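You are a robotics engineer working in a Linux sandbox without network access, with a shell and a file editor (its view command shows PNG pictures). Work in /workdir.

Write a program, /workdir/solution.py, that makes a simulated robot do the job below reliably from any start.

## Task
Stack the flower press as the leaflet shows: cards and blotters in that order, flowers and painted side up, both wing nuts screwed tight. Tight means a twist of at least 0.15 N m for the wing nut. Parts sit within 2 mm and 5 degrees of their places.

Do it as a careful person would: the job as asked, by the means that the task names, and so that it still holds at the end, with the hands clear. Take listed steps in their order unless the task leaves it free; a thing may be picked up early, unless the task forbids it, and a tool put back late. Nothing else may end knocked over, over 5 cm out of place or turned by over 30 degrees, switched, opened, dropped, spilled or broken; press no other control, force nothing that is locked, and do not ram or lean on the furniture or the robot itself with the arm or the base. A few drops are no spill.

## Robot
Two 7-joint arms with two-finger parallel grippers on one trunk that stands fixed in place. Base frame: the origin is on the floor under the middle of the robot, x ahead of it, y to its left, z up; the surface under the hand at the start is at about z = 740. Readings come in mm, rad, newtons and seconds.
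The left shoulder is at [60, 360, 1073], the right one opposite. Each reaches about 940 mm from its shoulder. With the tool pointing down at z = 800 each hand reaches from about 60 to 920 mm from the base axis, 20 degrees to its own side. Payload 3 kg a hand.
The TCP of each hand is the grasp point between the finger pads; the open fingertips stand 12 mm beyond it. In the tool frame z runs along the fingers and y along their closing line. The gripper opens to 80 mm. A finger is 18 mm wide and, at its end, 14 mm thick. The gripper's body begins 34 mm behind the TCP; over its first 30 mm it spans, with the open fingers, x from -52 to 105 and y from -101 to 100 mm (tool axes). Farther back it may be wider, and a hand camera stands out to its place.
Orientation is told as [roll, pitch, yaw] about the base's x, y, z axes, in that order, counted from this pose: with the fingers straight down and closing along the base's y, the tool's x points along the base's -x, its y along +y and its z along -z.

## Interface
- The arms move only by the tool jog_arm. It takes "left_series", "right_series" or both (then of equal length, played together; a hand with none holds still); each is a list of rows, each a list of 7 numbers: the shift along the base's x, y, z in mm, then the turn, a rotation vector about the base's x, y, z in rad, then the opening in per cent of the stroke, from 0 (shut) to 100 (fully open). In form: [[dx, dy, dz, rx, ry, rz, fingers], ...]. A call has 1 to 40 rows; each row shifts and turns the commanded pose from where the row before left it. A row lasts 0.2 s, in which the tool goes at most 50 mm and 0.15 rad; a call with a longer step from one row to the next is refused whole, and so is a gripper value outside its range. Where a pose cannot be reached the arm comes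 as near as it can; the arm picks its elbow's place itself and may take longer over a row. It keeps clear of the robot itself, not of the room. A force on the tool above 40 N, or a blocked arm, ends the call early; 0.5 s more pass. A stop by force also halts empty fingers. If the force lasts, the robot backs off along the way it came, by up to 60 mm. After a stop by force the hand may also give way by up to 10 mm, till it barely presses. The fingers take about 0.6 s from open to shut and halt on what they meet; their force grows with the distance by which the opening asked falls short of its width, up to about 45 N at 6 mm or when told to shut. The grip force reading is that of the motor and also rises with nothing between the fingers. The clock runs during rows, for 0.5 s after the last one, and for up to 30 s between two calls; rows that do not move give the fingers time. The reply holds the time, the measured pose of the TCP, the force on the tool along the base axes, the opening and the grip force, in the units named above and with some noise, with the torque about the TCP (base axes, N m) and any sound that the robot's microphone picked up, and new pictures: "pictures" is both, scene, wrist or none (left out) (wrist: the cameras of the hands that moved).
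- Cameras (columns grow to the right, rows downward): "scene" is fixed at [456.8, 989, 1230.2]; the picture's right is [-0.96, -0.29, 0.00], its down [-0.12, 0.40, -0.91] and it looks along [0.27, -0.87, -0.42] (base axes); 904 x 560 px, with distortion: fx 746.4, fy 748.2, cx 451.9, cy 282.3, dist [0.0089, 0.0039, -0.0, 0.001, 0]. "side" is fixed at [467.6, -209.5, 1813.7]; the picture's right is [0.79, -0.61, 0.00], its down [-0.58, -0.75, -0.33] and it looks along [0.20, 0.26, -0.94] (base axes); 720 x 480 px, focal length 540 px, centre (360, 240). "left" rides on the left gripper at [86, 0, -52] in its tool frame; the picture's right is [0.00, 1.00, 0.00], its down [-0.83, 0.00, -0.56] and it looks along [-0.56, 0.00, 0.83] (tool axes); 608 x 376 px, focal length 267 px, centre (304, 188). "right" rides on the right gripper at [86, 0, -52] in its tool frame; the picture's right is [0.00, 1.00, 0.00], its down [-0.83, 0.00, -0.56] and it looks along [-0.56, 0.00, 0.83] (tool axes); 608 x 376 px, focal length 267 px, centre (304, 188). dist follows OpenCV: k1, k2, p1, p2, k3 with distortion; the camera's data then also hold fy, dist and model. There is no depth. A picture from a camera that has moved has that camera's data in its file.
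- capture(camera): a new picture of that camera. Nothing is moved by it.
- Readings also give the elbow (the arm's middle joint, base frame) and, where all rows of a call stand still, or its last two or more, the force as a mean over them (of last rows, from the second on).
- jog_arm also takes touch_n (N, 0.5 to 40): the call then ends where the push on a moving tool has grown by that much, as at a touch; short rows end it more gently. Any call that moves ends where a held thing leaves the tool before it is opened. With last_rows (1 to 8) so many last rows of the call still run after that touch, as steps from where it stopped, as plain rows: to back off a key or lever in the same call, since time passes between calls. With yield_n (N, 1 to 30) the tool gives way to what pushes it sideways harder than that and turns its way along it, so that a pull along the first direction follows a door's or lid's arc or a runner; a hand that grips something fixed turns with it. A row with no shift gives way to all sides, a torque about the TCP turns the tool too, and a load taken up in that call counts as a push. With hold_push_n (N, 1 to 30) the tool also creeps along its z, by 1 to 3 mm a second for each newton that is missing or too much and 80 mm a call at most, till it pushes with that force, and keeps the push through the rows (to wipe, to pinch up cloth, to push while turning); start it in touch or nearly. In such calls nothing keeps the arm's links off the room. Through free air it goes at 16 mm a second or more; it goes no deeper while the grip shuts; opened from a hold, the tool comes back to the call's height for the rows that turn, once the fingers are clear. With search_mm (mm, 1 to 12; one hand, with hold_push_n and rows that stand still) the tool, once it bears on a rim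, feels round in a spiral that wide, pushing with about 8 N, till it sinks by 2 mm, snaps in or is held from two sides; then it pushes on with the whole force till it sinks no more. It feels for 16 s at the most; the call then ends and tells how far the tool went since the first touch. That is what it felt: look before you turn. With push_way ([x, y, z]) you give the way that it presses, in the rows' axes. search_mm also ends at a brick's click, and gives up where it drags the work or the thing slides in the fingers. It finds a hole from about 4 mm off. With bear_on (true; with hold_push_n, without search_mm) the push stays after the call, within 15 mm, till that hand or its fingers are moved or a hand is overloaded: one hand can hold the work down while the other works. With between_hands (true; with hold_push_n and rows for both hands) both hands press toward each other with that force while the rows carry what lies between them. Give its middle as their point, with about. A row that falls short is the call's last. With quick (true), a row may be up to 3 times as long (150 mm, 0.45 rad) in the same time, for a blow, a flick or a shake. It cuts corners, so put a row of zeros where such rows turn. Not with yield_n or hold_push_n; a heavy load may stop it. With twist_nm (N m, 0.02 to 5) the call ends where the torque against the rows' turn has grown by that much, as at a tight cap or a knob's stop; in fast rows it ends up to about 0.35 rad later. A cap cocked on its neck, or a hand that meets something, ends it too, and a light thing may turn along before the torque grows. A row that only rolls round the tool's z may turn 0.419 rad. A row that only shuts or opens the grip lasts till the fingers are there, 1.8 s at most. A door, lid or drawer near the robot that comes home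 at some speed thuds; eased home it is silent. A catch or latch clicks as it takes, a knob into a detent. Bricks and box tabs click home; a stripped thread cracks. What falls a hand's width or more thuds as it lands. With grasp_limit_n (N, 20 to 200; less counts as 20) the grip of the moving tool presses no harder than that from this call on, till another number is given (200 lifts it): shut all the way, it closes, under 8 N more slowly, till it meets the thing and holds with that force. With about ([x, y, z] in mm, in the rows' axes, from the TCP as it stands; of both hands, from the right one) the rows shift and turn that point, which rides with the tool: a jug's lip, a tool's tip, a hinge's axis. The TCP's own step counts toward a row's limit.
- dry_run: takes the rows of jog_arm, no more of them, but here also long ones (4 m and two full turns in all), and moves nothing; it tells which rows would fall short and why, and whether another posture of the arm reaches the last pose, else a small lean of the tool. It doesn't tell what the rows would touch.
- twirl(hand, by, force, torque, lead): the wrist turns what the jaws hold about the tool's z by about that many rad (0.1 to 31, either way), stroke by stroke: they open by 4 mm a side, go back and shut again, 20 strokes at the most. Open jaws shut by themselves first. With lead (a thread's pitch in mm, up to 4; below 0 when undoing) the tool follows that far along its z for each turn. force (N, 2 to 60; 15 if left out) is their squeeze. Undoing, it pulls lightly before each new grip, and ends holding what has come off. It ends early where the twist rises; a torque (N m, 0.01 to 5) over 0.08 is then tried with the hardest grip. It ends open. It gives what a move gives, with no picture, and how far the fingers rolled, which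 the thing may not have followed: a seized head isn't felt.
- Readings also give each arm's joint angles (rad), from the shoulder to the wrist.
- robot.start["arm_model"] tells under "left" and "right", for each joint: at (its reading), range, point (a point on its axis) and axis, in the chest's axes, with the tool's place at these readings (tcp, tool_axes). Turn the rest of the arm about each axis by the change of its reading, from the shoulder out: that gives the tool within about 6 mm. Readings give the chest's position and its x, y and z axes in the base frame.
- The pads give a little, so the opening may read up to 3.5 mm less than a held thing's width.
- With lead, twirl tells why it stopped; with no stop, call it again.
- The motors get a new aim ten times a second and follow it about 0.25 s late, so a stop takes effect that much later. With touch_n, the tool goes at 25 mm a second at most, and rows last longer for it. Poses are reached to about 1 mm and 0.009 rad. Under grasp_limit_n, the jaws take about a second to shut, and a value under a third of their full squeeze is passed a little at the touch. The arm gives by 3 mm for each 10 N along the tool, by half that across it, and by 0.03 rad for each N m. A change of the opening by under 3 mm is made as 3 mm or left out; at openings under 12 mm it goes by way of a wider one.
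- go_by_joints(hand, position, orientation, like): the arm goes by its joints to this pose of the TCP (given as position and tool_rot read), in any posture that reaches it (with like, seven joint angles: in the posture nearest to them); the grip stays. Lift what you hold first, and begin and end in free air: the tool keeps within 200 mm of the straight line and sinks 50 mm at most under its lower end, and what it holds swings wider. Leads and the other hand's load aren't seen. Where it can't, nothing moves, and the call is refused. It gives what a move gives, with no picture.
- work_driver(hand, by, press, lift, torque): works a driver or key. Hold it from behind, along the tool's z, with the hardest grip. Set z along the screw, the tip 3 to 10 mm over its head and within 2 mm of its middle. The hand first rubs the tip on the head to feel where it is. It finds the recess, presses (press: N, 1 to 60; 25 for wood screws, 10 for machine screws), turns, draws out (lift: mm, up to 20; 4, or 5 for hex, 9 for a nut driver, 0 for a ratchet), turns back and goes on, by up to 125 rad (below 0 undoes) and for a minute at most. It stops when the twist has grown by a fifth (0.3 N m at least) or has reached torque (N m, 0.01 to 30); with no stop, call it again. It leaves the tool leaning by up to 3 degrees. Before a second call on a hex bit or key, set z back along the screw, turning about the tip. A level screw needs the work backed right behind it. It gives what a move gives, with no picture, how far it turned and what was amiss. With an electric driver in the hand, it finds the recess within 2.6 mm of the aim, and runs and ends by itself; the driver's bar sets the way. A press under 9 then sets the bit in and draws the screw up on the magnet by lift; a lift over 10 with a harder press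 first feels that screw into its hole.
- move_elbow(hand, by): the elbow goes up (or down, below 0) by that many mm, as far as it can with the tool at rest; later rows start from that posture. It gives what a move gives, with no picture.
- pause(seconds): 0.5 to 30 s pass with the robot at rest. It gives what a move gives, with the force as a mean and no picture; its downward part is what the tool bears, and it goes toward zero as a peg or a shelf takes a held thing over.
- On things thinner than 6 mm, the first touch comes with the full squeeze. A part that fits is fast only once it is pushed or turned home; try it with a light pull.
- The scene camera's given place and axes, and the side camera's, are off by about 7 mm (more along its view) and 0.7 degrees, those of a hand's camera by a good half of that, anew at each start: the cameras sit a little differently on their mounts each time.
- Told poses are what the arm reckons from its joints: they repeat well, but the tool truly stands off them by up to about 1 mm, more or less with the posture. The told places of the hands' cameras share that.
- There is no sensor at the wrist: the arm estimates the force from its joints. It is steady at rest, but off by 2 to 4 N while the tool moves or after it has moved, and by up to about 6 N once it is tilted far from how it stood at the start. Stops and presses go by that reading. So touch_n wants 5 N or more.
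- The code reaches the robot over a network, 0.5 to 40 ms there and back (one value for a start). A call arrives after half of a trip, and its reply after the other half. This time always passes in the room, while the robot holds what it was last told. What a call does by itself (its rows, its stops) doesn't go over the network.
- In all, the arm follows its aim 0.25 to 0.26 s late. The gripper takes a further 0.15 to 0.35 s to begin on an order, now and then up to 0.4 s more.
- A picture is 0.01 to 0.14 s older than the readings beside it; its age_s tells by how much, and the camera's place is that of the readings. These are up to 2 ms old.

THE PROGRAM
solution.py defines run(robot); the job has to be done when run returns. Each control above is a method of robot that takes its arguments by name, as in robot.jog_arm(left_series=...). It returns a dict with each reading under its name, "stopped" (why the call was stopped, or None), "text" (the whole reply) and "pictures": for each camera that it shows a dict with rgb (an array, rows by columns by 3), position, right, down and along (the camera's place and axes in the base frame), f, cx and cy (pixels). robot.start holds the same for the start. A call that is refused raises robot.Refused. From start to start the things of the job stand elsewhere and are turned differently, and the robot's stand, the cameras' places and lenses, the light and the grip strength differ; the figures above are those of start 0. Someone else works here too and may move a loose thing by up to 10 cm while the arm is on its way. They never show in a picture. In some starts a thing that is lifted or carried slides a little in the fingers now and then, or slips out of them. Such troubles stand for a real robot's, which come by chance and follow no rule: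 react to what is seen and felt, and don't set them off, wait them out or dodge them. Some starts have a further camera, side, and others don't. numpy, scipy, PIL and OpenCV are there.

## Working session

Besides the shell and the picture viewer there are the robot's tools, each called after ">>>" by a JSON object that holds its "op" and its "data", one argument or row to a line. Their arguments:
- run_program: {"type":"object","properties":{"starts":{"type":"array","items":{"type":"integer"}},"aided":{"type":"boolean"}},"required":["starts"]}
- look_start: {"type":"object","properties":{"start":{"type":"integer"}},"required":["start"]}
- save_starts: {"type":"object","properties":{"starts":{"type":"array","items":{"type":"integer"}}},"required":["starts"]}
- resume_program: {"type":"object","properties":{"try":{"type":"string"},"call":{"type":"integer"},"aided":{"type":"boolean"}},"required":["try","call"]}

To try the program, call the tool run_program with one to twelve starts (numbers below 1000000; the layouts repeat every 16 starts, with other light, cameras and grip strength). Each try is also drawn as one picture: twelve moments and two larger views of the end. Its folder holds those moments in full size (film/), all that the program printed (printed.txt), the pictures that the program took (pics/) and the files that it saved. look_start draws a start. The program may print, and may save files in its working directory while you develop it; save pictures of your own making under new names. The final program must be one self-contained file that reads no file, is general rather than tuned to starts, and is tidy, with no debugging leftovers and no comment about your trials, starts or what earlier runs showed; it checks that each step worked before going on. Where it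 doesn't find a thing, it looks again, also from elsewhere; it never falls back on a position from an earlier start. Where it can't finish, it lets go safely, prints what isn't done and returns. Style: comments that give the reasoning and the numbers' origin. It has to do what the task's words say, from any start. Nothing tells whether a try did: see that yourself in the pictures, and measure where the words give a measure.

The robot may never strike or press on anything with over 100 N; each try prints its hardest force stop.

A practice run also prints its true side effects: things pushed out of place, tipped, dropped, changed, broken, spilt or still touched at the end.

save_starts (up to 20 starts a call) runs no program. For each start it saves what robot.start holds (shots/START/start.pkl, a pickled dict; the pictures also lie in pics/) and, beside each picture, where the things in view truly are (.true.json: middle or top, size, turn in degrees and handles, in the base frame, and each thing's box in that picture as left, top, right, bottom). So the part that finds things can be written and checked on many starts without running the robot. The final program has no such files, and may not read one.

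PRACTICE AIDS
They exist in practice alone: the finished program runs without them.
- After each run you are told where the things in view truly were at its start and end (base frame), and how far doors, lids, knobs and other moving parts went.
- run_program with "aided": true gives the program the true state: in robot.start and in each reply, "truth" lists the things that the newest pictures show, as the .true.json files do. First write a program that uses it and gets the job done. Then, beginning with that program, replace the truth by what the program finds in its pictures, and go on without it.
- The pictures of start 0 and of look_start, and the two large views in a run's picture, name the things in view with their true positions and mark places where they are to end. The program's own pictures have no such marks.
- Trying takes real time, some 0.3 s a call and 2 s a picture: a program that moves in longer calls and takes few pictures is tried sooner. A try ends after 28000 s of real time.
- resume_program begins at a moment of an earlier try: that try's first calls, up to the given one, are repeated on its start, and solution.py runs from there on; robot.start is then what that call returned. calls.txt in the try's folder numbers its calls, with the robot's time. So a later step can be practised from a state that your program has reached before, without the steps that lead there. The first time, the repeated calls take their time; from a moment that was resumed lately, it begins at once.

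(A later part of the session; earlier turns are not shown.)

```bash
cd /workdir && cat build.sh && cat src/a_head.py && cat dev/tail.py
```

```text
#!/bin/sh
# ./build.sh [dev]: joins the parts into solution.py
cd /workdir; cat src/a_head.py src/b_vision.py src/c_arm.py src/d_job.py src/e_nuts.py > solution.py
[ "$1" = dev ] && cat dev/tail.py >> solution.py
python3 -m py_compile solution.py && wc -l solution.py
"""Stack the flower press as its leaflet shows and screw both wing nuts tight.

The holes clear the bolts by 0.7 mm, but the hand cameras sit several mm off
their told places.  So each hand first calibrates its camera on a sheet.  From
then on a part is found by its colour, measured by its outline just before it
is taken, measured again in the hand, and checked once it has been put down.

Units are mm, rad, N and N m.  A pose is a 4 x 4 matrix in the base frame.  A
hand's pose has its origin at the TCP, z up toward the wrist, y along the
closing line and x pointing away from the camera.  A board's pose has its
origin in the middle of the top face and x along the length; a nut's has it
under the flange and x along the wings.
"""
from collections import namedtuple
from functools import cached_property

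import cv2
import numpy as np
from scipy.optimize import least_squares
from scipy.spatial.transform import Rotation

# ------------------------------------------------------------------ the parts
# All sizes were measured on the parts.

Board = namedtuple("Board", "name colour length width thick")
BASE = Board("base", "wood", 200.0, 60.0, 12.0)
CARD = Board("card", "wood", 194.0, 54.0, 4.0)
PANSY = Board("pansy blotter", "pink", 194.0, 54.0, 3.0)
FERN = Board("fern blotter", "yellow", 194.0, 54.0, 3.0)
DAISY = Board("daisy blotter", "blue", 194.0, 54.0, 3.0)
TOP = Board("top board", "green", 200.0, 56.0, 10.0)
ORDER = (CARD, PANSY, CARD, FERN, CARD, DAISY, CARD, TOP)  # leaflet steps 2 to 9

TABLE = 740.0
RAILS = TABLE + 14.0     # the sheets lie on drying rests of this height
BOLT_X = 82.0            # bolts and holes lie this far from a board's middle
BOLT_R = 3.0
BOLT_TOP = TABLE + 57.0
HOLE_R = 3.72
NUT_HEIGHT = 20.0
# A wing's outline as (distance from the axis, height over the flange's foot).
WING = ((4.6, 4.4), (10.3, 3.5), (15.3, 10.3), (15.9, 15.8), (14.8, 18.7),
        (13.2, 18.6), (9.5, 14.5), (7.5, 11.0))

# The leaflet is 420 mm wide and leans back by 0.675 mm for each mm of height.
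# Its bottom row has three green drawings about 38 mm over the table; seen from
# the front in that plane, they lie so far back and to the left of its middle.
LEAFLET_HALF, LEAFLET_LEAN = 210.0, 0.675
DRAWINGS_HEIGHT, DRAWINGS = 38.0, ((43.0, 152.0), (33.0, -47.0), (30.0, -151.0))

# Colours as ranges of log(R/G), log(G/B) and log(G), each less the table's own
# value in the same picture, which takes out the camera's cast and exposure.
COLOURS = {
    "wood": ((0.11, 0.50), (0.20, 1.10), (-1.00, 0.05)),
    "pink": ((0.07, 0.40), (-0.30, 0.04), (-0.90, 0.40)),
    "yellow": ((-0.10, 0.12), (0.10, 0.90), (-0.30, 0.50)),
    "blue": ((-0.55, -0.09), (-0.45, -0.05), (-0.90, 0.40)),
    "green": ((-0.90, -0.17), (0.12, 1.00), (-1.80, -0.10)),
    "brass": ((0.05, 0.70), (0.80, 4.00), (-1.30, 0.20)),
    "table": ((-0.08, 0.10), (-0.10, 0.24), (-0.75, 0.40)),
}


class Mishap(Exception):
    """A step went wrong in a way that a fresh look and a new try may mend."""


class Trouble(Exception):
    """A step can't be done; the message says why."""


# ------------------------------------------------------------------- geometry

def pose_at(x=0.0, y=0.0, z=0.0, yaw=0.0, pitch=0.0, roll=0.0):
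    pose = np.eye(4)
    pose[:3, :3] = Rotation.from_euler("xyz", [roll, pitch, yaw]).as_matrix()
    pose[:3, 3] = x, y, z
    return pose


def shifted(pose, x=0.0, y=0.0, z=0.0):
    """The pose, shifted along the base frame's axes."""
    return pose_at(x, y, z) @ pose


def at_height(pose, z):
    return shifted(pose, z=z - pose[2, 3])


def level(pose, z=None):
    """The pose without its tilt, and at height z if that is given."""
    return pose_at(*pose[:2, 3], pose[2, 3] if z is None else z, yaw_of(pose))


def yaw_of(pose):
    return np.arctan2(pose[1, 0] - pose[0, 1], pose[0, 0] + pose[1, 1])


def tilt_of(pose):
    return np.arccos(np.clip(pose[2, 2], -1.0, 1.0))


def wrap(angle, period=2 * np.pi):
    return (angle + period / 2) % period - period / 2


def facing(pose, yaw):
    """Of a two-ended part's two poses, the one whose x is nearer to yaw."""
    if np.cos(yaw_of(pose) - yaw) < 0:
        return pose @ pose_at(yaw=np.pi)
    return pose


def apply(pose, points):
    return np.asarray(points, float) @ pose[:3, :3].T + pose[:3, 3]


def into(pose, points):
    """Points of the base frame, told in the pose's own axes."""
    return (np.asarray(points, float) - pose[:3, 3]) @ pose[:3, :3]


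def apart(a, b):
    """The level distance between two poses."""
    return np.linalg.norm(a[:2, 3] - b[:2, 3])


def box(xs, ys, zs):
    return np.array([(x, y, z) for x in xs for y in ys for z in zs], float)


def circle(radius, z, count=24):
    angle = np.arange(count) * 2 * np.pi / count
    return np.c_[radius * np.cos(angle), radius * np.sin(angle), np.full(count, z)]




# ---- development harness (not part of the final program)
import pickle, traceback, time as _time
_run = run
import builtins
_T = []
def print(*a):
    line = ' '.join(map(str, a)); _T.append(line)
    if not line.startswith(('[', '  ')): builtins.print(line[:400] if 'Traceback' not in line and 'File' not in line else line)
def _ps(p): return '(%.1f,%.1f,%.1f y%.1f t%.1f)' % (*p[:3, 3], np.degrees(yaw_of(p)), np.degrees(tilt_of(p)))
class _Rec:
    def __init__(s, r): s.r = r; s.start = r.start; s.Refused = r.Refused; s.log = [('start', {}, s.strip(r.start))]; s.t = 0
    def strip(s, x):
        x = dict(x); x['pictures'] = {k: {**v, 'rgb': cv2.imencode('.png', v['rgb'])[1] if 0 else None} for k, v in (x.get('pictures') or {}).items()}; return x
    def __getattr__(s, n):
        def call(**kw):
            x = getattr(s.r, n)(**kw); s.log.append((n, kw, s.strip(x))); s.t = x.get('time_s', s.t); return x
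        return call
def _trace(owner, name, fmt):
    f = owner[name] if isinstance(owner, dict) else getattr(owner, name)
    def g(*a, **k):
        r = f(*a, **k); print('[%d t%.0f] %s %s' % (len(_R.log) - 1, _R.t, name, fmt(r, *a))); return r
    owner.__setitem__(name, g) if isinstance(owner, dict) else setattr(owner, name, g)
_G = globals()
_M = {}
_trace(_G, 'calibrate', lambda r, arm, *a: '%s %.2f %s' % (arm.side, r, _M.__setitem__(arm.side, arm.mount) or arm.mount[:3, 3].round(1)))
_trace(_G, 'measure_board', lambda r, v, b, g: '%s %s q%.2f' % (b.name, _ps(r[0]), r[1]))
_trace(_G, 'measure_held', lambda r, v, b, h: '%s was %s' % (_ps(r), _ps(h)))
_trace(_G, 'locate_bolts', lambda r, v, t, b: '%s %s off %s' % (v.arm.side, _ps(r), into(t, apply(r, [(-82, 0, 0), (82, 0, 0)]))[:, :2].round(1).tolist()))
_trace(_G, 'measure_nut', lambda r, *a: '%s q%.2f' % (_ps(r[0]), r[1]))
_trace(Job, 'survey', lambda r, j: 'press %s leaflet %s sheets %d nuts %s' % (j.press is not None and _ps(j.press), j.leaflet is not None and _ps(j.leaflet), len(j.sheets), [n[:2, 3].round().tolist() for n in j.nuts]))
_trace(Job, 'choose_site', lambda r, *a: r is not None and _ps(r))
_trace(Job, 'rake_in', lambda r, *a: _ps(r))
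_trace(Job, 'fetch_nut', lambda r, j, *a: _ps(j.nuts[-1]))
def run(robot):
    global _R
    _R = _Rec(robot)
    try: _run(_R)
    except Exception: print(traceback.format_exc()[-1500:])
    print('END t=%.0f calls=%d' % (_R.t, len(_R.log)))
    open('trace.txt', 'w').write('\n'.join(_T) + '\n')
    pickle.dump(_R.log, open('log.pkl', 'wb')); pickle.dump(_M, open('mounts.pkl', 'wb'))
```

```bash
cd /workdir && cat src/b_vision.py
```

```text
# ------------------------------------------------------------------- pictures

def sample(image, uv, outside=None):
    """The image's values at the places uv, an array of rows x columns x 2."""
    border = cv2.BORDER_REPLICATE if outside is None else cv2.BORDER_CONSTANT
    return cv2.remap(image, uv.astype(np.float32), None, cv2.INTER_LINEAR,
                     borderMode=border, borderValue=outside or 0)


def fill(mask, uv, value):
    """Paint the convex hull of the points uv, to a sixteenth of a pixel."""
    hull = cv2.convexHull(np.round(np.clip(uv, -2000, 4000) * 16).astype(np.int32))
    cv2.fillConvexPoly(mask, hull, value, shift=4)


class View:
    """A hand camera's picture, with the hand's pose when it was taken."""

    def __init__(self, arm, picture):
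        self.arm, self.hand, self.opening = arm, arm.pose, arm.width
        self.focal = picture["f"]
        self.centre = np.array([picture["cx"], picture["cy"]]) - 0.5  # in pixel indices
        self.rgb = cv2.GaussianBlur(picture["rgb"].astype(np.float32), (0, 0), 0.7)

    @property
    def eye(self):
        return self.hand @ self.arm.mount

    def project(self, points, eye=None):
        seen = into(self.eye if eye is None else eye, points)
        return seen[..., :2] / np.maximum(seen[..., 2:], 1.0) * self.focal + self.centre

    def unproject(self, uv, z):
        """The point at height z that is seen at uv."""
        ray = self.eye[:3, :3] @ np.r_[(np.asarray(uv) - self.centre) / self.focal, 1.0]
        return self.eye[:3, 3] + ray * (z - self.eye[2, 3]) / min(ray[2], -1e-3)

    @cached_property
    def clear(self):
        """1 where the picture shows the room, 0 on the fingers and at its rim."""
        mask = np.zeros(self.rgb.shape[:2], np.uint8)
        mask[2:-2, 2:-2] = 1
        half = self.opening / 2
        finger = np.r_[box((-12, 12), (half - 1, half + 18), (-14, 14)),
                       box((-14, 14), (half + 8, half + 32), (30,))]
        for side in (1, -1):
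            fill(mask, self.project(apply(self.hand, finger * (1, side, 1))), 0)
        return mask.astype(np.float32)

    @cached_property
    def tone(self):
        """Each pixel's log(R/G), log(G/B) and log(G), less the table's."""
        red, green, blue = np.moveaxis(np.log(self.rgb + 4), 2, 0)
        tone = np.dstack([red - green, green - blue, green])
        pixels = tone[::4, ::4][self.clear[::4, ::4] > 0]
        pixels = pixels[pixels[:, 2] > np.percentile(pixels[:, 2], 25)]
        # The table is the commonest hue near a warm white: a mean shift finds it.
        white = np.array([0.04, 0.12])
        for spread in (0.10, 0.07, 0.05, 0.04, 0.04, 0.04):
            weight = np.exp(-0.5 * ((pixels[:, :2] - white) ** 2).sum(1) / spread ** 2) + 1e-12
            white = weight @ pixels[:, :2] / weight.sum()
        bright = np.percentile(pixels[weight > 0.3 * weight.max(), 2], 75)
        return tone - np.float32([*white, bright])

    def likeness(self, colour):
        """From 0 to 1, how well each pixel has that colour."""
        low, high = np.float32(COLOURS[colour]).T
        inside = np.minimum(self.tone - low, high - self.tone) / np.float32([0.05, 0.06, 0.15])
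        return np.clip(inside.min(2) + 0.5, 0, 1)

    def edges(self, points, tangents, reach):
        """Look up to reach pixels to either side of an outline for its edge.

        Gives where the edge is seen, the outline's normal there, and whether
        an edge was seen at all.  Of two edges the nearer one is favoured.
        """
        uv = self.project(points)
        along = self.project(points + 0.1 * tangents) - uv
        along /= np.linalg.norm(along, axis=1, keepdims=True) + 1e-9
        normal = along[:, ::-1] * (1, -1)
        steps = np.arange(-reach - 1, reach + 1.01, 0.5)
        lines = uv[:, None] + normal[:, None] * steps[:, None]
        profile = sum(sample(self.rgb, lines + k * along[:, None]) for k in (-1, 0, 1)) / 3
        slope = np.linalg.norm(profile[:, 2:] - profile[:, :-2], axis=2)
        steps = steps[1:-1]
        best = (slope * np.exp(-0.5 * (steps / reach) ** 2)).argmax(1).clip(1, len(steps) - 2)
        before, peak, after = (slope[np.arange(len(uv)), best + k] for k in (-1, 0, 1))
        vertex = (before - after) / np.minimum(before - 2 * peak + after, -1e-3)
        found = uv + normal * (steps[best] + 0.25 * vertex.clip(-2, 2))[:, None]
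        return found, normal, peak > 4  # the grain alone gives slopes of 1 to 3

    def shows(self, points):
        return sample(self.clear, self.project(points)[None], outside=0.0)[0] > 0.99


class Plan:
    """A rectangle of a level plane, seen from above as rows (x) and columns (y)."""

    def __init__(self, x, y, half_x, half_y, cell):
        self.cell, self.corner = cell, np.array([x - half_x, y - half_y])
        steps = [np.arange(0, 2 * half + cell, cell) for half in (half_x, half_y)]
        self.xy = np.stack(np.meshgrid(*steps, indexing="ij"), 2) + self.corner

    def of(self, view, image, z, unseen):
        """What the image shows at height z; the value unseen where it shows nothing."""
        uv = view.project(np.dstack([self.xy, np.full(self.xy.shape[:2], z)]))
        seen = sample(view.clear, uv, outside=0.0)
        return sample(image, uv) * seen + np.float32(unseen) * (1 - seen)

    def index(self, points):
        """Column and row of points of the base frame."""
        return ((points[..., :2] - self.corner) / self.cell)[..., ::-1]

    def match(self, image, pattern, size, yaws, least):
        """Places (score, x, y, yaw), best first, where the image is like the pattern.

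        pattern(u, v) gives where the colour should be and where it shouldn't;
        the score is the colour's share in the first less that in the second.
        """
        steps = np.arange(-(size // self.cell), size // self.cell + 1) * self.cell
        x, y = np.meshgrid(steps, steps, indexing="ij")
        best, turn = np.full(image.shape, -1.0, np.float32), np.zeros(image.shape)
        for yaw in yaws:
            on, off = pattern(x * np.cos(yaw) + y * np.sin(yaw), y * np.cos(yaw) - x * np.sin(yaw))
            score = cv2.filter2D(image, -1, np.float32(on / on.sum() - off / off.sum()))
            turn[score > best] = yaw
            best = np.maximum(best, score)
        peaks = (best >= cv2.dilate(best, np.ones((21, 21)))) & (best > least)
        return sorted(((best[i, j], *self.xy[i, j], turn[i, j]) for i, j in np.argwhere(peaks)),
                      reverse=True)


def whole_table():
    """All that the hands can reach, and the leaflet behind it."""
    return Plan(700, 160, 360, 600, 3.0)


def around(pose):
    return Plan(*pose[:2, 3], 160, 160, 2.0)


# ------------------------------------------------------- finding things by colour

def spot_boards(view, board, z, plan, yaws=np.radians(np.arange(0, 180, 3))):
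    """(score, pose), best first, of rectangles of the board's size and colour.

    Only a band on either side of the rim counts, so the flowers don't.
    """
    def rim(u, v):
        out = np.maximum(abs(u) - board.length / 2, abs(v) - board.width / 2)
        return (-9 < out) & (out < -1), (2 < out) & (out < 8)

    image = plan.of(view, view.likeness(board.colour), z, unseen=0.4)
    return [(score, pose_at(x, y, z, yaw))
            for score, x, y, yaw in plan.match(image, rim, 116, yaws, least=0.4)]


def spot_leaflet(view, top_boards):
    """The middle of the leaflet's lower edge, x pointing into it; None if it isn't seen."""
    def drawings(u, v):
        out = np.min([np.hypot((u - back) / 18, (v - left) / 34) for back, left in DRAWINGS], axis=0)
        return np.exp(-out ** 2), (abs(u - 35) < 55) & (abs(v) < 205) & (out > 1.8)

    green = view.likeness("green")
    for pose in top_boards:  # as green as its drawings
        fill(green, view.project(apply(pose, box((-120, 120), (-48, 48), (0,)))), 0)
    plan, z = Plan(930, 160, 270, 600, 3.0), TABLE + DRAWINGS_HEIGHT
    # From afar the drawings' red flowers blur into their green, but stay as dark.
    dark = np.float32(np.interp(view.tone[..., 2], (-0.6, -0.25), (1, 0)))
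    image = plan.of(view, dark, z, unseen=0.0) * cv2.dilate(plan.of(view, green, z, unseen=0.0), np.ones((17, 17)))
    for _, x, y, yaw in plan.match(image, drawings, 225, np.radians(np.arange(-26, 27)), least=0.5):
        return pose_at(x, y, TABLE, yaw)
    return None


def spot_nuts(view, z=TABLE):
    """(score, pose), best first, of brass spots as big as a nut standing at height z."""
    count, labels, stats, middles = cv2.connectedComponentsWithStats(
        np.uint8(view.likeness("brass") * view.clear > 0.5))
    found = []
    for k in range(1, count):
        point = view.unproject(middles[k], z + 9)
        scale = into(view.eye, point)[2] / view.focal  # mm per pixel
        area, span = stats[k, cv2.CC_STAT_AREA] * scale ** 2, stats[k, 2:4].max() * scale
        if 90 < area < 800 and span < 60:  # a nut's outline holds 250 to 450 mm2
            found.append((view.tone[labels == k, 1].mean(), pose_at(*point[:2], z)))
    # Wood in the shade comes up to a yellowness of 1.1 or so; the nuts have 1.25 to 2.2.
    return sorted((spot for spot in found if spot[0] > 1.15), key=lambda spot: -spot[0])


# ------------------------------------------------- measuring things by outline

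# How far a guess may be off, in a part's x, y, z, yaw, pitch and roll.
LYING = np.array([4, 4, 1.0, 0.04, 0.004, 0.004])    # level, at a known height
ANYHOW = np.array([6, 6, 8.0, 0.06, 0.08, 0.04])     # after a fall
IN_HAND = np.array([4, 0.6, 3.0, 0.01, 0.06, 0.01])  # the jaws leave only x, z and pitch free


def board_outline(board):
    """The edges of a board's top face that stand out against what lies below."""
    half_x, half_y = board.length / 2, board.width / 2
    z = -0.7 if board.thick > 5 else 0.0  # the wooden boards' edges are eased

    def outline(eye):
        rows = []
        for side in (1, -1):
            if eye[1] * side < half_y + 4:  # else the side face shows beside the edge
                rows += [(x, side * half_y, z, 1, 0, 0) for x in np.linspace(-90, 90, 30)]
            if eye[0] * side < half_x + 4:
                rows += [(side * half_x, y, z, 0, 1, 0) for y in np.linspace(-22, 22, 12)]
            for x, y, _ in () if board is BASE else circle(1.0, 0.0):
                hole = np.array([side * BOLT_X, 0.0])
                if (hole - eye[:2]) @ (x, y) * board.thick < 0.15 * eye[2]:  # no inner wall
                    rows.append((hole[0] + HOLE_R * x, HOLE_R * y, 0, -y, x, 0))
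        return np.array(rows, float)
    return outline


def bolt_outline(shaft):
    """A bolt's outline from its tip down by shaft mm, with the flat inside its chamfer."""
    def outline(eye):
        away = np.arctan2(-eye[1], -eye[0])
        rows = []
        if np.hypot(*eye[:2]) < eye[2]:  # seen from the side, the flat is too thin to tell
            rows += [(1.95 * x, 1.95 * y, 0, -y, x, 0) for x, y, _ in circle(1.0, 0.0)]
        radius = BOLT_R - 0.15  # the thread's valleys make it look that much thinner
        for angle in away + np.linspace(-1.4, 1.4, 13):
            x, y = np.cos(angle), np.sin(angle)
            rows.append((radius * x, radius * y, -1, -y, x, 0))
        for angle in (away - np.pi / 2, away + np.pi / 2):
            rows += [(radius * np.cos(angle), radius * np.sin(angle), -z, 0, 0, 1)
                     for z in np.linspace(2, shaft, 8)]
        return np.array(rows, float)
    return outline


def trace(view, outline, pose, reach):
    """The outline's points in view, where their edges are seen, and how many are in view."""
    rows = outline(into(pose, view.eye[:3, 3]))
    rows = rows[view.shows(apply(pose, rows[:, :3]))]
    if len(rows) < 8:
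        return np.empty((0, 3)), np.empty((0, 2)), np.empty((0, 2)), 1
    found, normal, seen = view.edges(apply(pose, rows[:, :3]), rows[:, 3:] @ pose[:3, :3].T, reach)
    return rows[seen, :3], found[seen], normal[seen], len(rows)


def misfit(view, traced, pose, eye=None):
    """How many pixels each traced edge lies off the outline at this pose."""
    points, found, normal, _ = traced
    return ((view.project(apply(pose, points), eye) - found) * normal).sum(1)


def quality_of(view, outline, pose):
    """The share of the outline that has an edge within a pixel or so.

    It is over 0.8 for a true pose and mostly under 0.5 for a false one.
    """
    traced = trace(view, outline, pose, 1.5)
    return (abs(misfit(view, traced, pose)) < 1.1).sum() / traced[3]


def fit_outline(view, outline, guess, spread, reaches=(10, 6, 4, 2.5, 2)):
    """The pose near guess that puts the outline on the picture's edges, and its quality.

    spread tells how far the guess may be off in its x, y, z, yaw, pitch and roll.
    """
    step = np.zeros(6)
    for reach in reaches:
        traced = trace(view, outline, guess @ pose_at(*step * spread), reach)
        step = least_squares(
            lambda s: np.r_[misfit(view, traced, guess @ pose_at(*s * spread)), 0.5 * s],
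            step, loss="soft_l1", f_scale=max(0.4, reach / 6), max_nfev=20).x
    pose = guess @ pose_at(*step * spread)
    return pose, quality_of(view, outline, pose)


def scan(view, parts, guess, reach_x, reach_y, reach_yaw=0.0):
    """Try all level poses within reach of guess; gives the one with the sharpest outline.

    parts are (outline, its place on the thing).  Unlike a fit, this isn't
    led astray by a stronger edge close beside the true one.
    """
    rows = np.concatenate([outline(into(guess, view.eye[:3, 3]) - place) + np.r_[place, 0, 0, 0]
                           for outline, place in parts])
    moves = box(*(np.linspace(-reach, reach, 2 * round(reach / step) + 1)
                  for reach, step in ((reach_x, 0.15), (reach_y, 0.15), (reach_yaw, 0.002))))
    # The turns are small enough to be taken as shifts.
    points = rows[:, :3] + moves[:, None] * (1, 1, 0) + moves[:, None, 2:] * np.cross((0, 0, 1), rows[:, :3])
    uv = view.project(apply(guess, points))
    along = view.project(apply(guess, points + 0.1 * rows[:, 3:])) - uv
    normal = along[..., ::-1] * (1, -1) / (np.linalg.norm(along, axis=2, keepdims=True) + 1e-9)
    slope = np.linalg.norm(sample(view.rgb, uv + normal) - sample(view.rgb, uv - normal), axis=2)
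    x, y, yaw = moves[(np.sqrt(slope) * view.shows(apply(guess, rows[:, :3]))).sum(1).argmax()]
    return guess @ pose_at(x, y, yaw=yaw)


def scan_bolt(view, guess, shaft, reach_x, reach_y):
    return scan(view, [(bolt_outline(shaft), np.zeros(3))], guess, reach_x, reach_y)[:3, 3]


def redness(view, pose):
    """How red a wooden rectangle is for its yellowness: 0.08 for the base, 0.15 for a card."""
    points = apply(pose, box(np.linspace(-65, 65, 14), np.linspace(-18, 18, 7), (0,)))
    red, yellow, _ = np.median(sample(view.tone, view.project(points)[None])[0], axis=0)
    return red - yellow / 4


def has_colour(view, board, pose):
    """Whether the board's border, which is free of flowers, has its colour at this pose."""
    border = apply(pose, box(np.linspace(-90, 90, 19), (4 - board.width / 2, board.width / 2 - 4), (0,)))
    border = border[view.shows(border)]
    if board.colour == "wood" and (redness(view, pose) > 0.115) != (board is CARD):
        return False
    return len(border) > 10 and sample(view.likeness(board.colour), view.project(border)[None]).mean() > 0.3


def starts_near(view, board, guess):
    """Rough poses from which to measure a board that is within 45 mm of guess."""
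    spots = spot_boards(view, board, guess[2, 3], around(guess),
                        yaw_of(guess) + np.radians(np.arange(-16, 17, 2)))
    return [pose for _, pose in spots if apart(pose, guess) < 45][:2] + [guess]


def measure_board(view, board, guess):
    """The pose of a board that lies within 45 mm of guess, and the quality of the fit."""
    def fits(z, spread, reaches):
        found = [fit_outline(view, board_outline(board), start, spread, reaches)
                 for start in starts_near(view, board, at_height(guess, z))]
        return [fit for fit in found if has_colour(view, board, fit[0])]

    found = fits(guess[2, 3], LYING, (8, 5, 3, 2, 2))
    if all(quality < 0.85 for _, quality in found):  # perhaps it lies higher, lower or aslant
        for z in TABLE + np.array([5, 20, 35, 50, 62]):
            found += [(pose, quality - 0.05) for pose, quality in fits(z, ANYHOW, (24, 16, 10, 6, 4, 2.5, 2))]
    return max(found, key=lambda fit: fit[1], default=(guess, 0.0))


def measure_held(view, board, held):
    """A board's pose in the hand, from its long edges and the hole under the camera."""
    fits = [fit_outline(view, board_outline(board), view.hand @ held @ pose_at(slide), IN_HAND,
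                        (22, 14, 8, 4, 2.5, 2)) for slide in (0, 5, -5, 10)]
    pose, quality = max(fits, key=lambda fit: fit[1])
    if quality < 0.75:
        raise Mishap("it can't be measured in the hand")
    return np.linalg.inv(view.hand) @ pose


def measure_stack(view, board, guess):
    """The pose midway between the bolts' tips, or None if the press isn't near guess.

    guess is the pose of the board that should lie on top; the camera is over
    the bolt at its -x end.
    """
    top, rise = board_outline(board), BOLT_TOP - guess[2, 3]
    shaft = min(rise - 2, 25)
    parts = [(top, np.zeros(3))]
    if rise > 40:  # the base's rim shows round the first card, and more plainly
        parts.append((board_outline(BASE), np.array([0, 0, TABLE + BASE.thick - guess[2, 3]])))
    bolt = (bolt_outline(shaft), np.array([-BOLT_X, 0, rise]))
    poses = [scan(view, parts + [bolt], scan(view, parts, start, 0, 4, 0.03), 8, 0)
             for start in starts_near(view, board, guess)]
    pose = max(poses, key=lambda pose: quality_of(view, top, pose))
    pose = scan(view, parts, pose, 0, 0.6, 0.006)
    holes = [at_height(pose, BOLT_TOP) @ pose_at(end * BOLT_X) for end in (-1, 1)]
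    near, far = scan_bolt(view, holes[0], shaft, 1.2, 1.2), holes[1][:3, 3]
    # A card on its rest looks just like one on the press, but for the bolt's grey tip.
    tip = sample(view.likeness(board.colour), view.project(near + circle(1.5, 0.0))[None]).mean()
    global DBG; DBG = (quality_of(view, top, pose), tip, has_colour(view, board, pose), into(pose, near))
    if quality_of(view, top, pose) < 0.6 or tip > 0.5 or not has_colour(view, board, pose):
        return None
    if board is not BASE:  # seen from the side, the far bolt tells about as much as its hole
        far = (far + scan_bolt(view, holes[1], shaft, 0.0, 1.2)) / 2
    return pose_at(*near, np.arctan2(*(far - near)[1::-1])) @ pose_at(BOLT_X)


NUT_PIECES = [np.r_[circle(8.8, 0.0), circle(8.8, 2.5)], np.r_[circle(5.9, 2.0), circle(5.9, 11.0)]]
NUT_PIECES += [np.array([(side * r, y, z) for r, z in WING for y in (-1.5, 1.5)]) for side in (1, -1)]


def fit_nut(view, guesses, spread):
    """The pose near one of the guesses whose silhouette covers the brass best.

    Also gives the overlap of the two over their union, over 0.85 for a true fit.
    """
    middle = apply(guesses[0], (0, 0, 9))
    half = int(34 * view.focal / max(into(view.eye, middle)[2], 60))
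    corner = np.round(view.project(middle)) - half
    window = np.dstack(np.meshgrid(*[np.arange(2 * half)] * 2)) + corner
    seen = sample(view.clear, window, outside=0.0)
    # Brass is redder than all but wood, and mostly yellower than that; where it
    # shines it is pale, but brighter than the table.
    red, yellow, bright = np.moveaxis(sample(view.tone, window), 2, 0)
    shine = np.interp(bright - max(np.percentile(bright, 75), -0.1), (0.08, 0.18), (0, 1))
    brass = (np.maximum(np.interp(red, (0.08, 0.22, 0.8, 1.1), (0, 1, 1, 0)), shine)
             * np.interp(yellow, (0.9, 1.4), (0.8, 1)) * seen)

    def silhouette(pose):
        mask = np.zeros((6 * half, 6 * half), np.uint8)  # drawn three times as fine
        for piece in NUT_PIECES:
            fill(mask, (view.project(apply(pose, piece)) - corner) * 3 + 1, 255)
        return cv2.resize(mask, seen.shape, interpolation=cv2.INTER_AREA) / 255 * seen

    def overlap(pose):
        drawn = silhouette(pose)
        near = cv2.dilate(drawn, np.ones((half // 8 * 2 + 1,) * 2))  # within 4 mm
        return np.minimum(drawn, brass).sum() / (np.maximum(drawn, brass * near).sum() + 1e-6)

    # A drawn silhouette changes in jumps, so trial steps serve better than slopes.
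    def polish(guess):
        step, best = np.zeros(6), overlap(guess)
        for size in (0.6, 0.3, 0.15, 0.07, 0.03):
            for _ in range(6):
                before = best
                for axis in np.flatnonzero(spread):
                    for sign in (1, -1):
                        trial = step + sign * size * np.eye(6)[axis] * spread
                        score = overlap(guess @ pose_at(*trial))
                        if score > best:
                            step, best = trial, score
                if best == before:
                    break
        return guess @ pose_at(*step), best

    return max(map(polish, sorted(guesses, key=overlap)[-3:]), key=lambda fit: fit[1])


def measure_nut(view, guess):
    """The pose of an upright nut near guess, whichever way its wings point, and the overlap."""
    return fit_nut(view, [guess @ pose_at(yaw=yaw) for yaw in np.arange(12) * np.pi / 12],
                   np.array([5, 5, 0, 0.4, 0, 0]))


def measure_held_nut(view, held):
    """A nut's pose in the hand.  It can slide down, tip and spin between the pads."""
    guesses = [view.hand @ held @ pose_at(z=z, yaw=yaw) for z in (0, -3, -6) for yaw in (-0.25, 0, 0.25)]
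    return np.linalg.inv(view.hand) @ fit_nut(view, guesses, np.array([0, 0, 2, 0.2, 0.12, 0]))[0]


def calibrate(arm, views, board, poses):
    """Correct the camera's mount so that all views show the board in one place.

    poses are the board's as fitted in each view alone.  The board is known to
    lie level on the rails, which fixes the camera's height.  Gives the median
    misfit in pixels.
    """
    outline, told = board_outline(board), arm.mount
    guess = level(poses[0], RAILS + board.thick)
    # The mount may be 4 mm and 0.01 rad off, more along its view; the board anywhere.
    spread = np.array([4, 4, 6, 0.01, 0.01, 0.01, 50, 50, 0.1, 0.5, 0.001, 0.001])
    step = np.zeros(12)

    def unpack(s):
        return told @ pose_at(*(s * spread)[:6]), guess @ pose_at(*(s * spread)[6:])

    def misfits(s):
        mount, pose = unpack(s)
        return np.concatenate([misfit(view, traced, pose, view.hand @ mount)
                               for view, traced in zip(views, traces)] + [0.3 * s])

    for reach in (3, 10, 6, 3, 2):
        traces = [trace(view, outline, pose, reach) for view, pose in zip(views, poses)]
        step = least_squares(misfits, step, loss="soft_l1", f_scale=max(0.4, reach / 8)).x
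        arm.mount, pose = unpack(step)
        poses = [pose] * len(views)
    return max(np.median(abs(misfit(view, traced, pose))) for view, traced in zip(views, traces))
```

```bash
cd /workdir && cat src/c_arm.py
```

```text
# ------------------------------------------------------------------- the arms

TIPS = 12.0         # the fingertips stand this far below the TCP
TRAVEL_Z = 835.0    # here they pass 6 mm over a nut that sits on top of a bolt
ROW_S = 0.2
# With the tool upright the arm is stretched out when its wrist, 210 mm above
# the TCP, is about 805 mm from the shoulder; some bend is kept for steadiness.
REACH = 790.0
# The hand as boxes (lowest corner, highest corner): its body, and its camera.
HAND_BOXES = (((-45, -103, 33), (54, 103, 130)), ((-108, -40, 39), (-45, 40, 130)))


class Arm:
    """One arm with its hand and camera.  replies[-1] is the robot's latest reply."""

    def __init__(self, robot, replies, side):
        self.robot, self.replies, self.side = robot, replies, side
        self.sign = 1 if side == "left" else -1
        self.shoulder = np.array([60.0, 360.0 * self.sign, 1073.0])
        self.opening = self.width  # as last asked; 0 while gripping
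        picture, eye = robot.start["pictures"][side], np.eye(4)
        axes = np.array([picture["right"], picture["down"], picture["along"]]).T
        eye[:3, :3], eye[:3, 3] = Rotation.from_matrix(axes).as_matrix(), picture["position"]
        self.mount = np.linalg.inv(self.pose) @ eye

    def read(self, name):
        return self.replies[-1][f"{self.side}_{name}"]

    @property
    def pose(self):
        return pose_at(*self.read("position"), *self.read("tool_rot")[::-1])

    @property
    def width(self):
        return self.read("grip_width")

    @property
    def twist(self):
        return self.read("wrist_torque")[2]

    # What the arm can do where.

    def bearing(self, pose):
        return np.arctan2(pose[1, 3] - self.shoulder[1], pose[0, 3] - self.shoulder[0])

    def mid_yaw(self, pose):
        """The yaw at which the wrist is in the middle of its range of 2 x 164 degrees."""
        return self.bearing(pose) - self.sign * np.pi / 4

    def handy(self, pose):
        """Of a part's two poses, the one that the wrist takes more easily."""
        return facing(pose, self.mid_yaw(pose))

    def stretch(self, pose):
        return np.linalg.norm(apply(pose, (0, 0, 210)) - self.shoulder)

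    def reaches(self, pose, spare=0.0):
        return (self.stretch(pose) + spare <= REACH
                and abs(wrap(yaw_of(pose) - self.mid_yaw(pose))) < np.radians(156))

    def pulled_in(self, pose):
        """The pose, drawn level toward the shoulder till it is within reach."""
        bearing = self.bearing(pose)
        while self.stretch(pose) > REACH:
            pose = shifted(pose, -5 * np.cos(bearing), -5 * np.sin(bearing))
        return pose

    # Moving.

    def jog(self, rows, **options):
        """Play rows of (shift, turn) with the present opening.  Says why they stopped early."""
        series = [[*map(float, row), min(self.opening / 0.8, 100.0)] for row in rows]
        for first in range(0, len(series), 40):
            reply = self.robot.jog_arm(**{f"{self.side}_series": series[first:first + 40]}, **options)
            self.replies[:] = [reply]
            if reply["stopped"]:
                if "left the tool" in reply["stopped"]:
                    raise Mishap("it slipped out of the fingers")
                return reply["stopped"]
        return None

    def rows_to(self, target, speed, spin=0.7):
        """Straight rows from the measured pose to target, the yaw going by the wrist's middle."""
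        ends = []
        for pose in (self.pose, target):
            yaw = self.mid_yaw(pose) + wrap(yaw_of(pose) - self.mid_yaw(pose))
            lean = Rotation.from_matrix(pose[:3, :3] @ pose_at(yaw=-yaw)[:3, :3]).as_rotvec()
            ends.append(np.r_[pose[:3, 3], lean, yaw])
        way = ends[1] - ends[0]
        turn = np.linalg.norm(way[3:6]) + abs(way[6])
        count = int(max(np.linalg.norm(way[:3]) / speed, turn / spin) / ROW_S) + 1
        path = np.linspace(*ends, count + 1)
        turns = Rotation.from_rotvec(path[:, 3:6]) * Rotation.from_rotvec(path[:, 6:] * (0, 0, 1))
        return np.c_[np.diff(path[:, :3], axis=0), (turns[1:] * turns[:-1].inv()).as_rotvec()]

    def off(self, target):
        """How far the hand is from target; a turn counts as at 80 mm from the TCP."""
        error = np.linalg.inv(self.pose) @ target
        return max(np.linalg.norm(error[:3, 3]), 80 * Rotation.from_matrix(error[:3, :3]).magnitude())

    def go(self, target, speed=220.0, within=3.0):
        """Go through free air and come to rest there.

        An arm may fall short without saying so, and lands about 1 mm off
        anyway, so the readings are checked and the rest is made up.
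        """
        for _ in range(4):
            stopped = self.jog(np.r_[self.rows_to(target, speed), np.zeros((1, 6))])
            if stopped:
                raise Mishap(f"the {self.side} arm was stopped: {stopped}")
            if self.off(target) < within:
                return
        if self.off(target) > 3.0:
            raise Mishap(f"the {self.side} arm can't get there")

    def roll_back(self, target):
        """Turn counter-clockwise on the spot to target's yaw; a plain roll may go twice as fast."""
        angle = (yaw_of(target) - yaw_of(self.pose) + 1) % (2 * np.pi) - 1
        count = int(abs(angle) / 0.3) + 1
        self.jog([(0, 0, 0, 0, 0, angle / count)] * count)

    def feel(self, target, speed=12.0, force=6.0):
        """Go slowly toward target; says whether something was touched on the way."""
        return bool(self.jog(self.rows_to(target, speed), touch_n=force))

    def grip(self, force):
        self.opening = 0.0
        self.jog(np.zeros((3, 6)), grasp_limit_n=force)

    def open(self, opening):
        self.opening = min(opening, 80.0)
        self.jog(np.zeros((3, 6)))

    def rise(self, z=TRAVEL_Z, speed=100.0):
        if self.pose[2, 3] < z - 3:
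            self.go(at_height(self.pose, z), speed)

    def look(self):
        return View(self, self.robot.capture(camera=self.side)["pictures"][self.side])


def hand_points(pose):
    """Points on the underside of the hand's body and camera."""
    return apply(pose, np.concatenate([
        box(np.linspace(low[0], high[0], 5), np.linspace(low[1], high[1], 9), (low[2], low[2] + 30))
        for low, high in HAND_BOXES]))


def hand_gap(pose, points):
    """How far the hand's body and camera stay from the points; 0 if they meet one."""
    local = into(pose, points)
    return min(np.linalg.norm(local - local.clip(low, high), axis=1).min() for low, high in HAND_BOXES)


def finger_points(pose, opening):
    """Points under both fingertips, which are 18 mm wide and 14 mm thick."""
    across = opening / 2 + np.array([0, 7, 14])
    return apply(pose, box((-9, 0, 9), np.r_[across, -across], (-TIPS,)))
```

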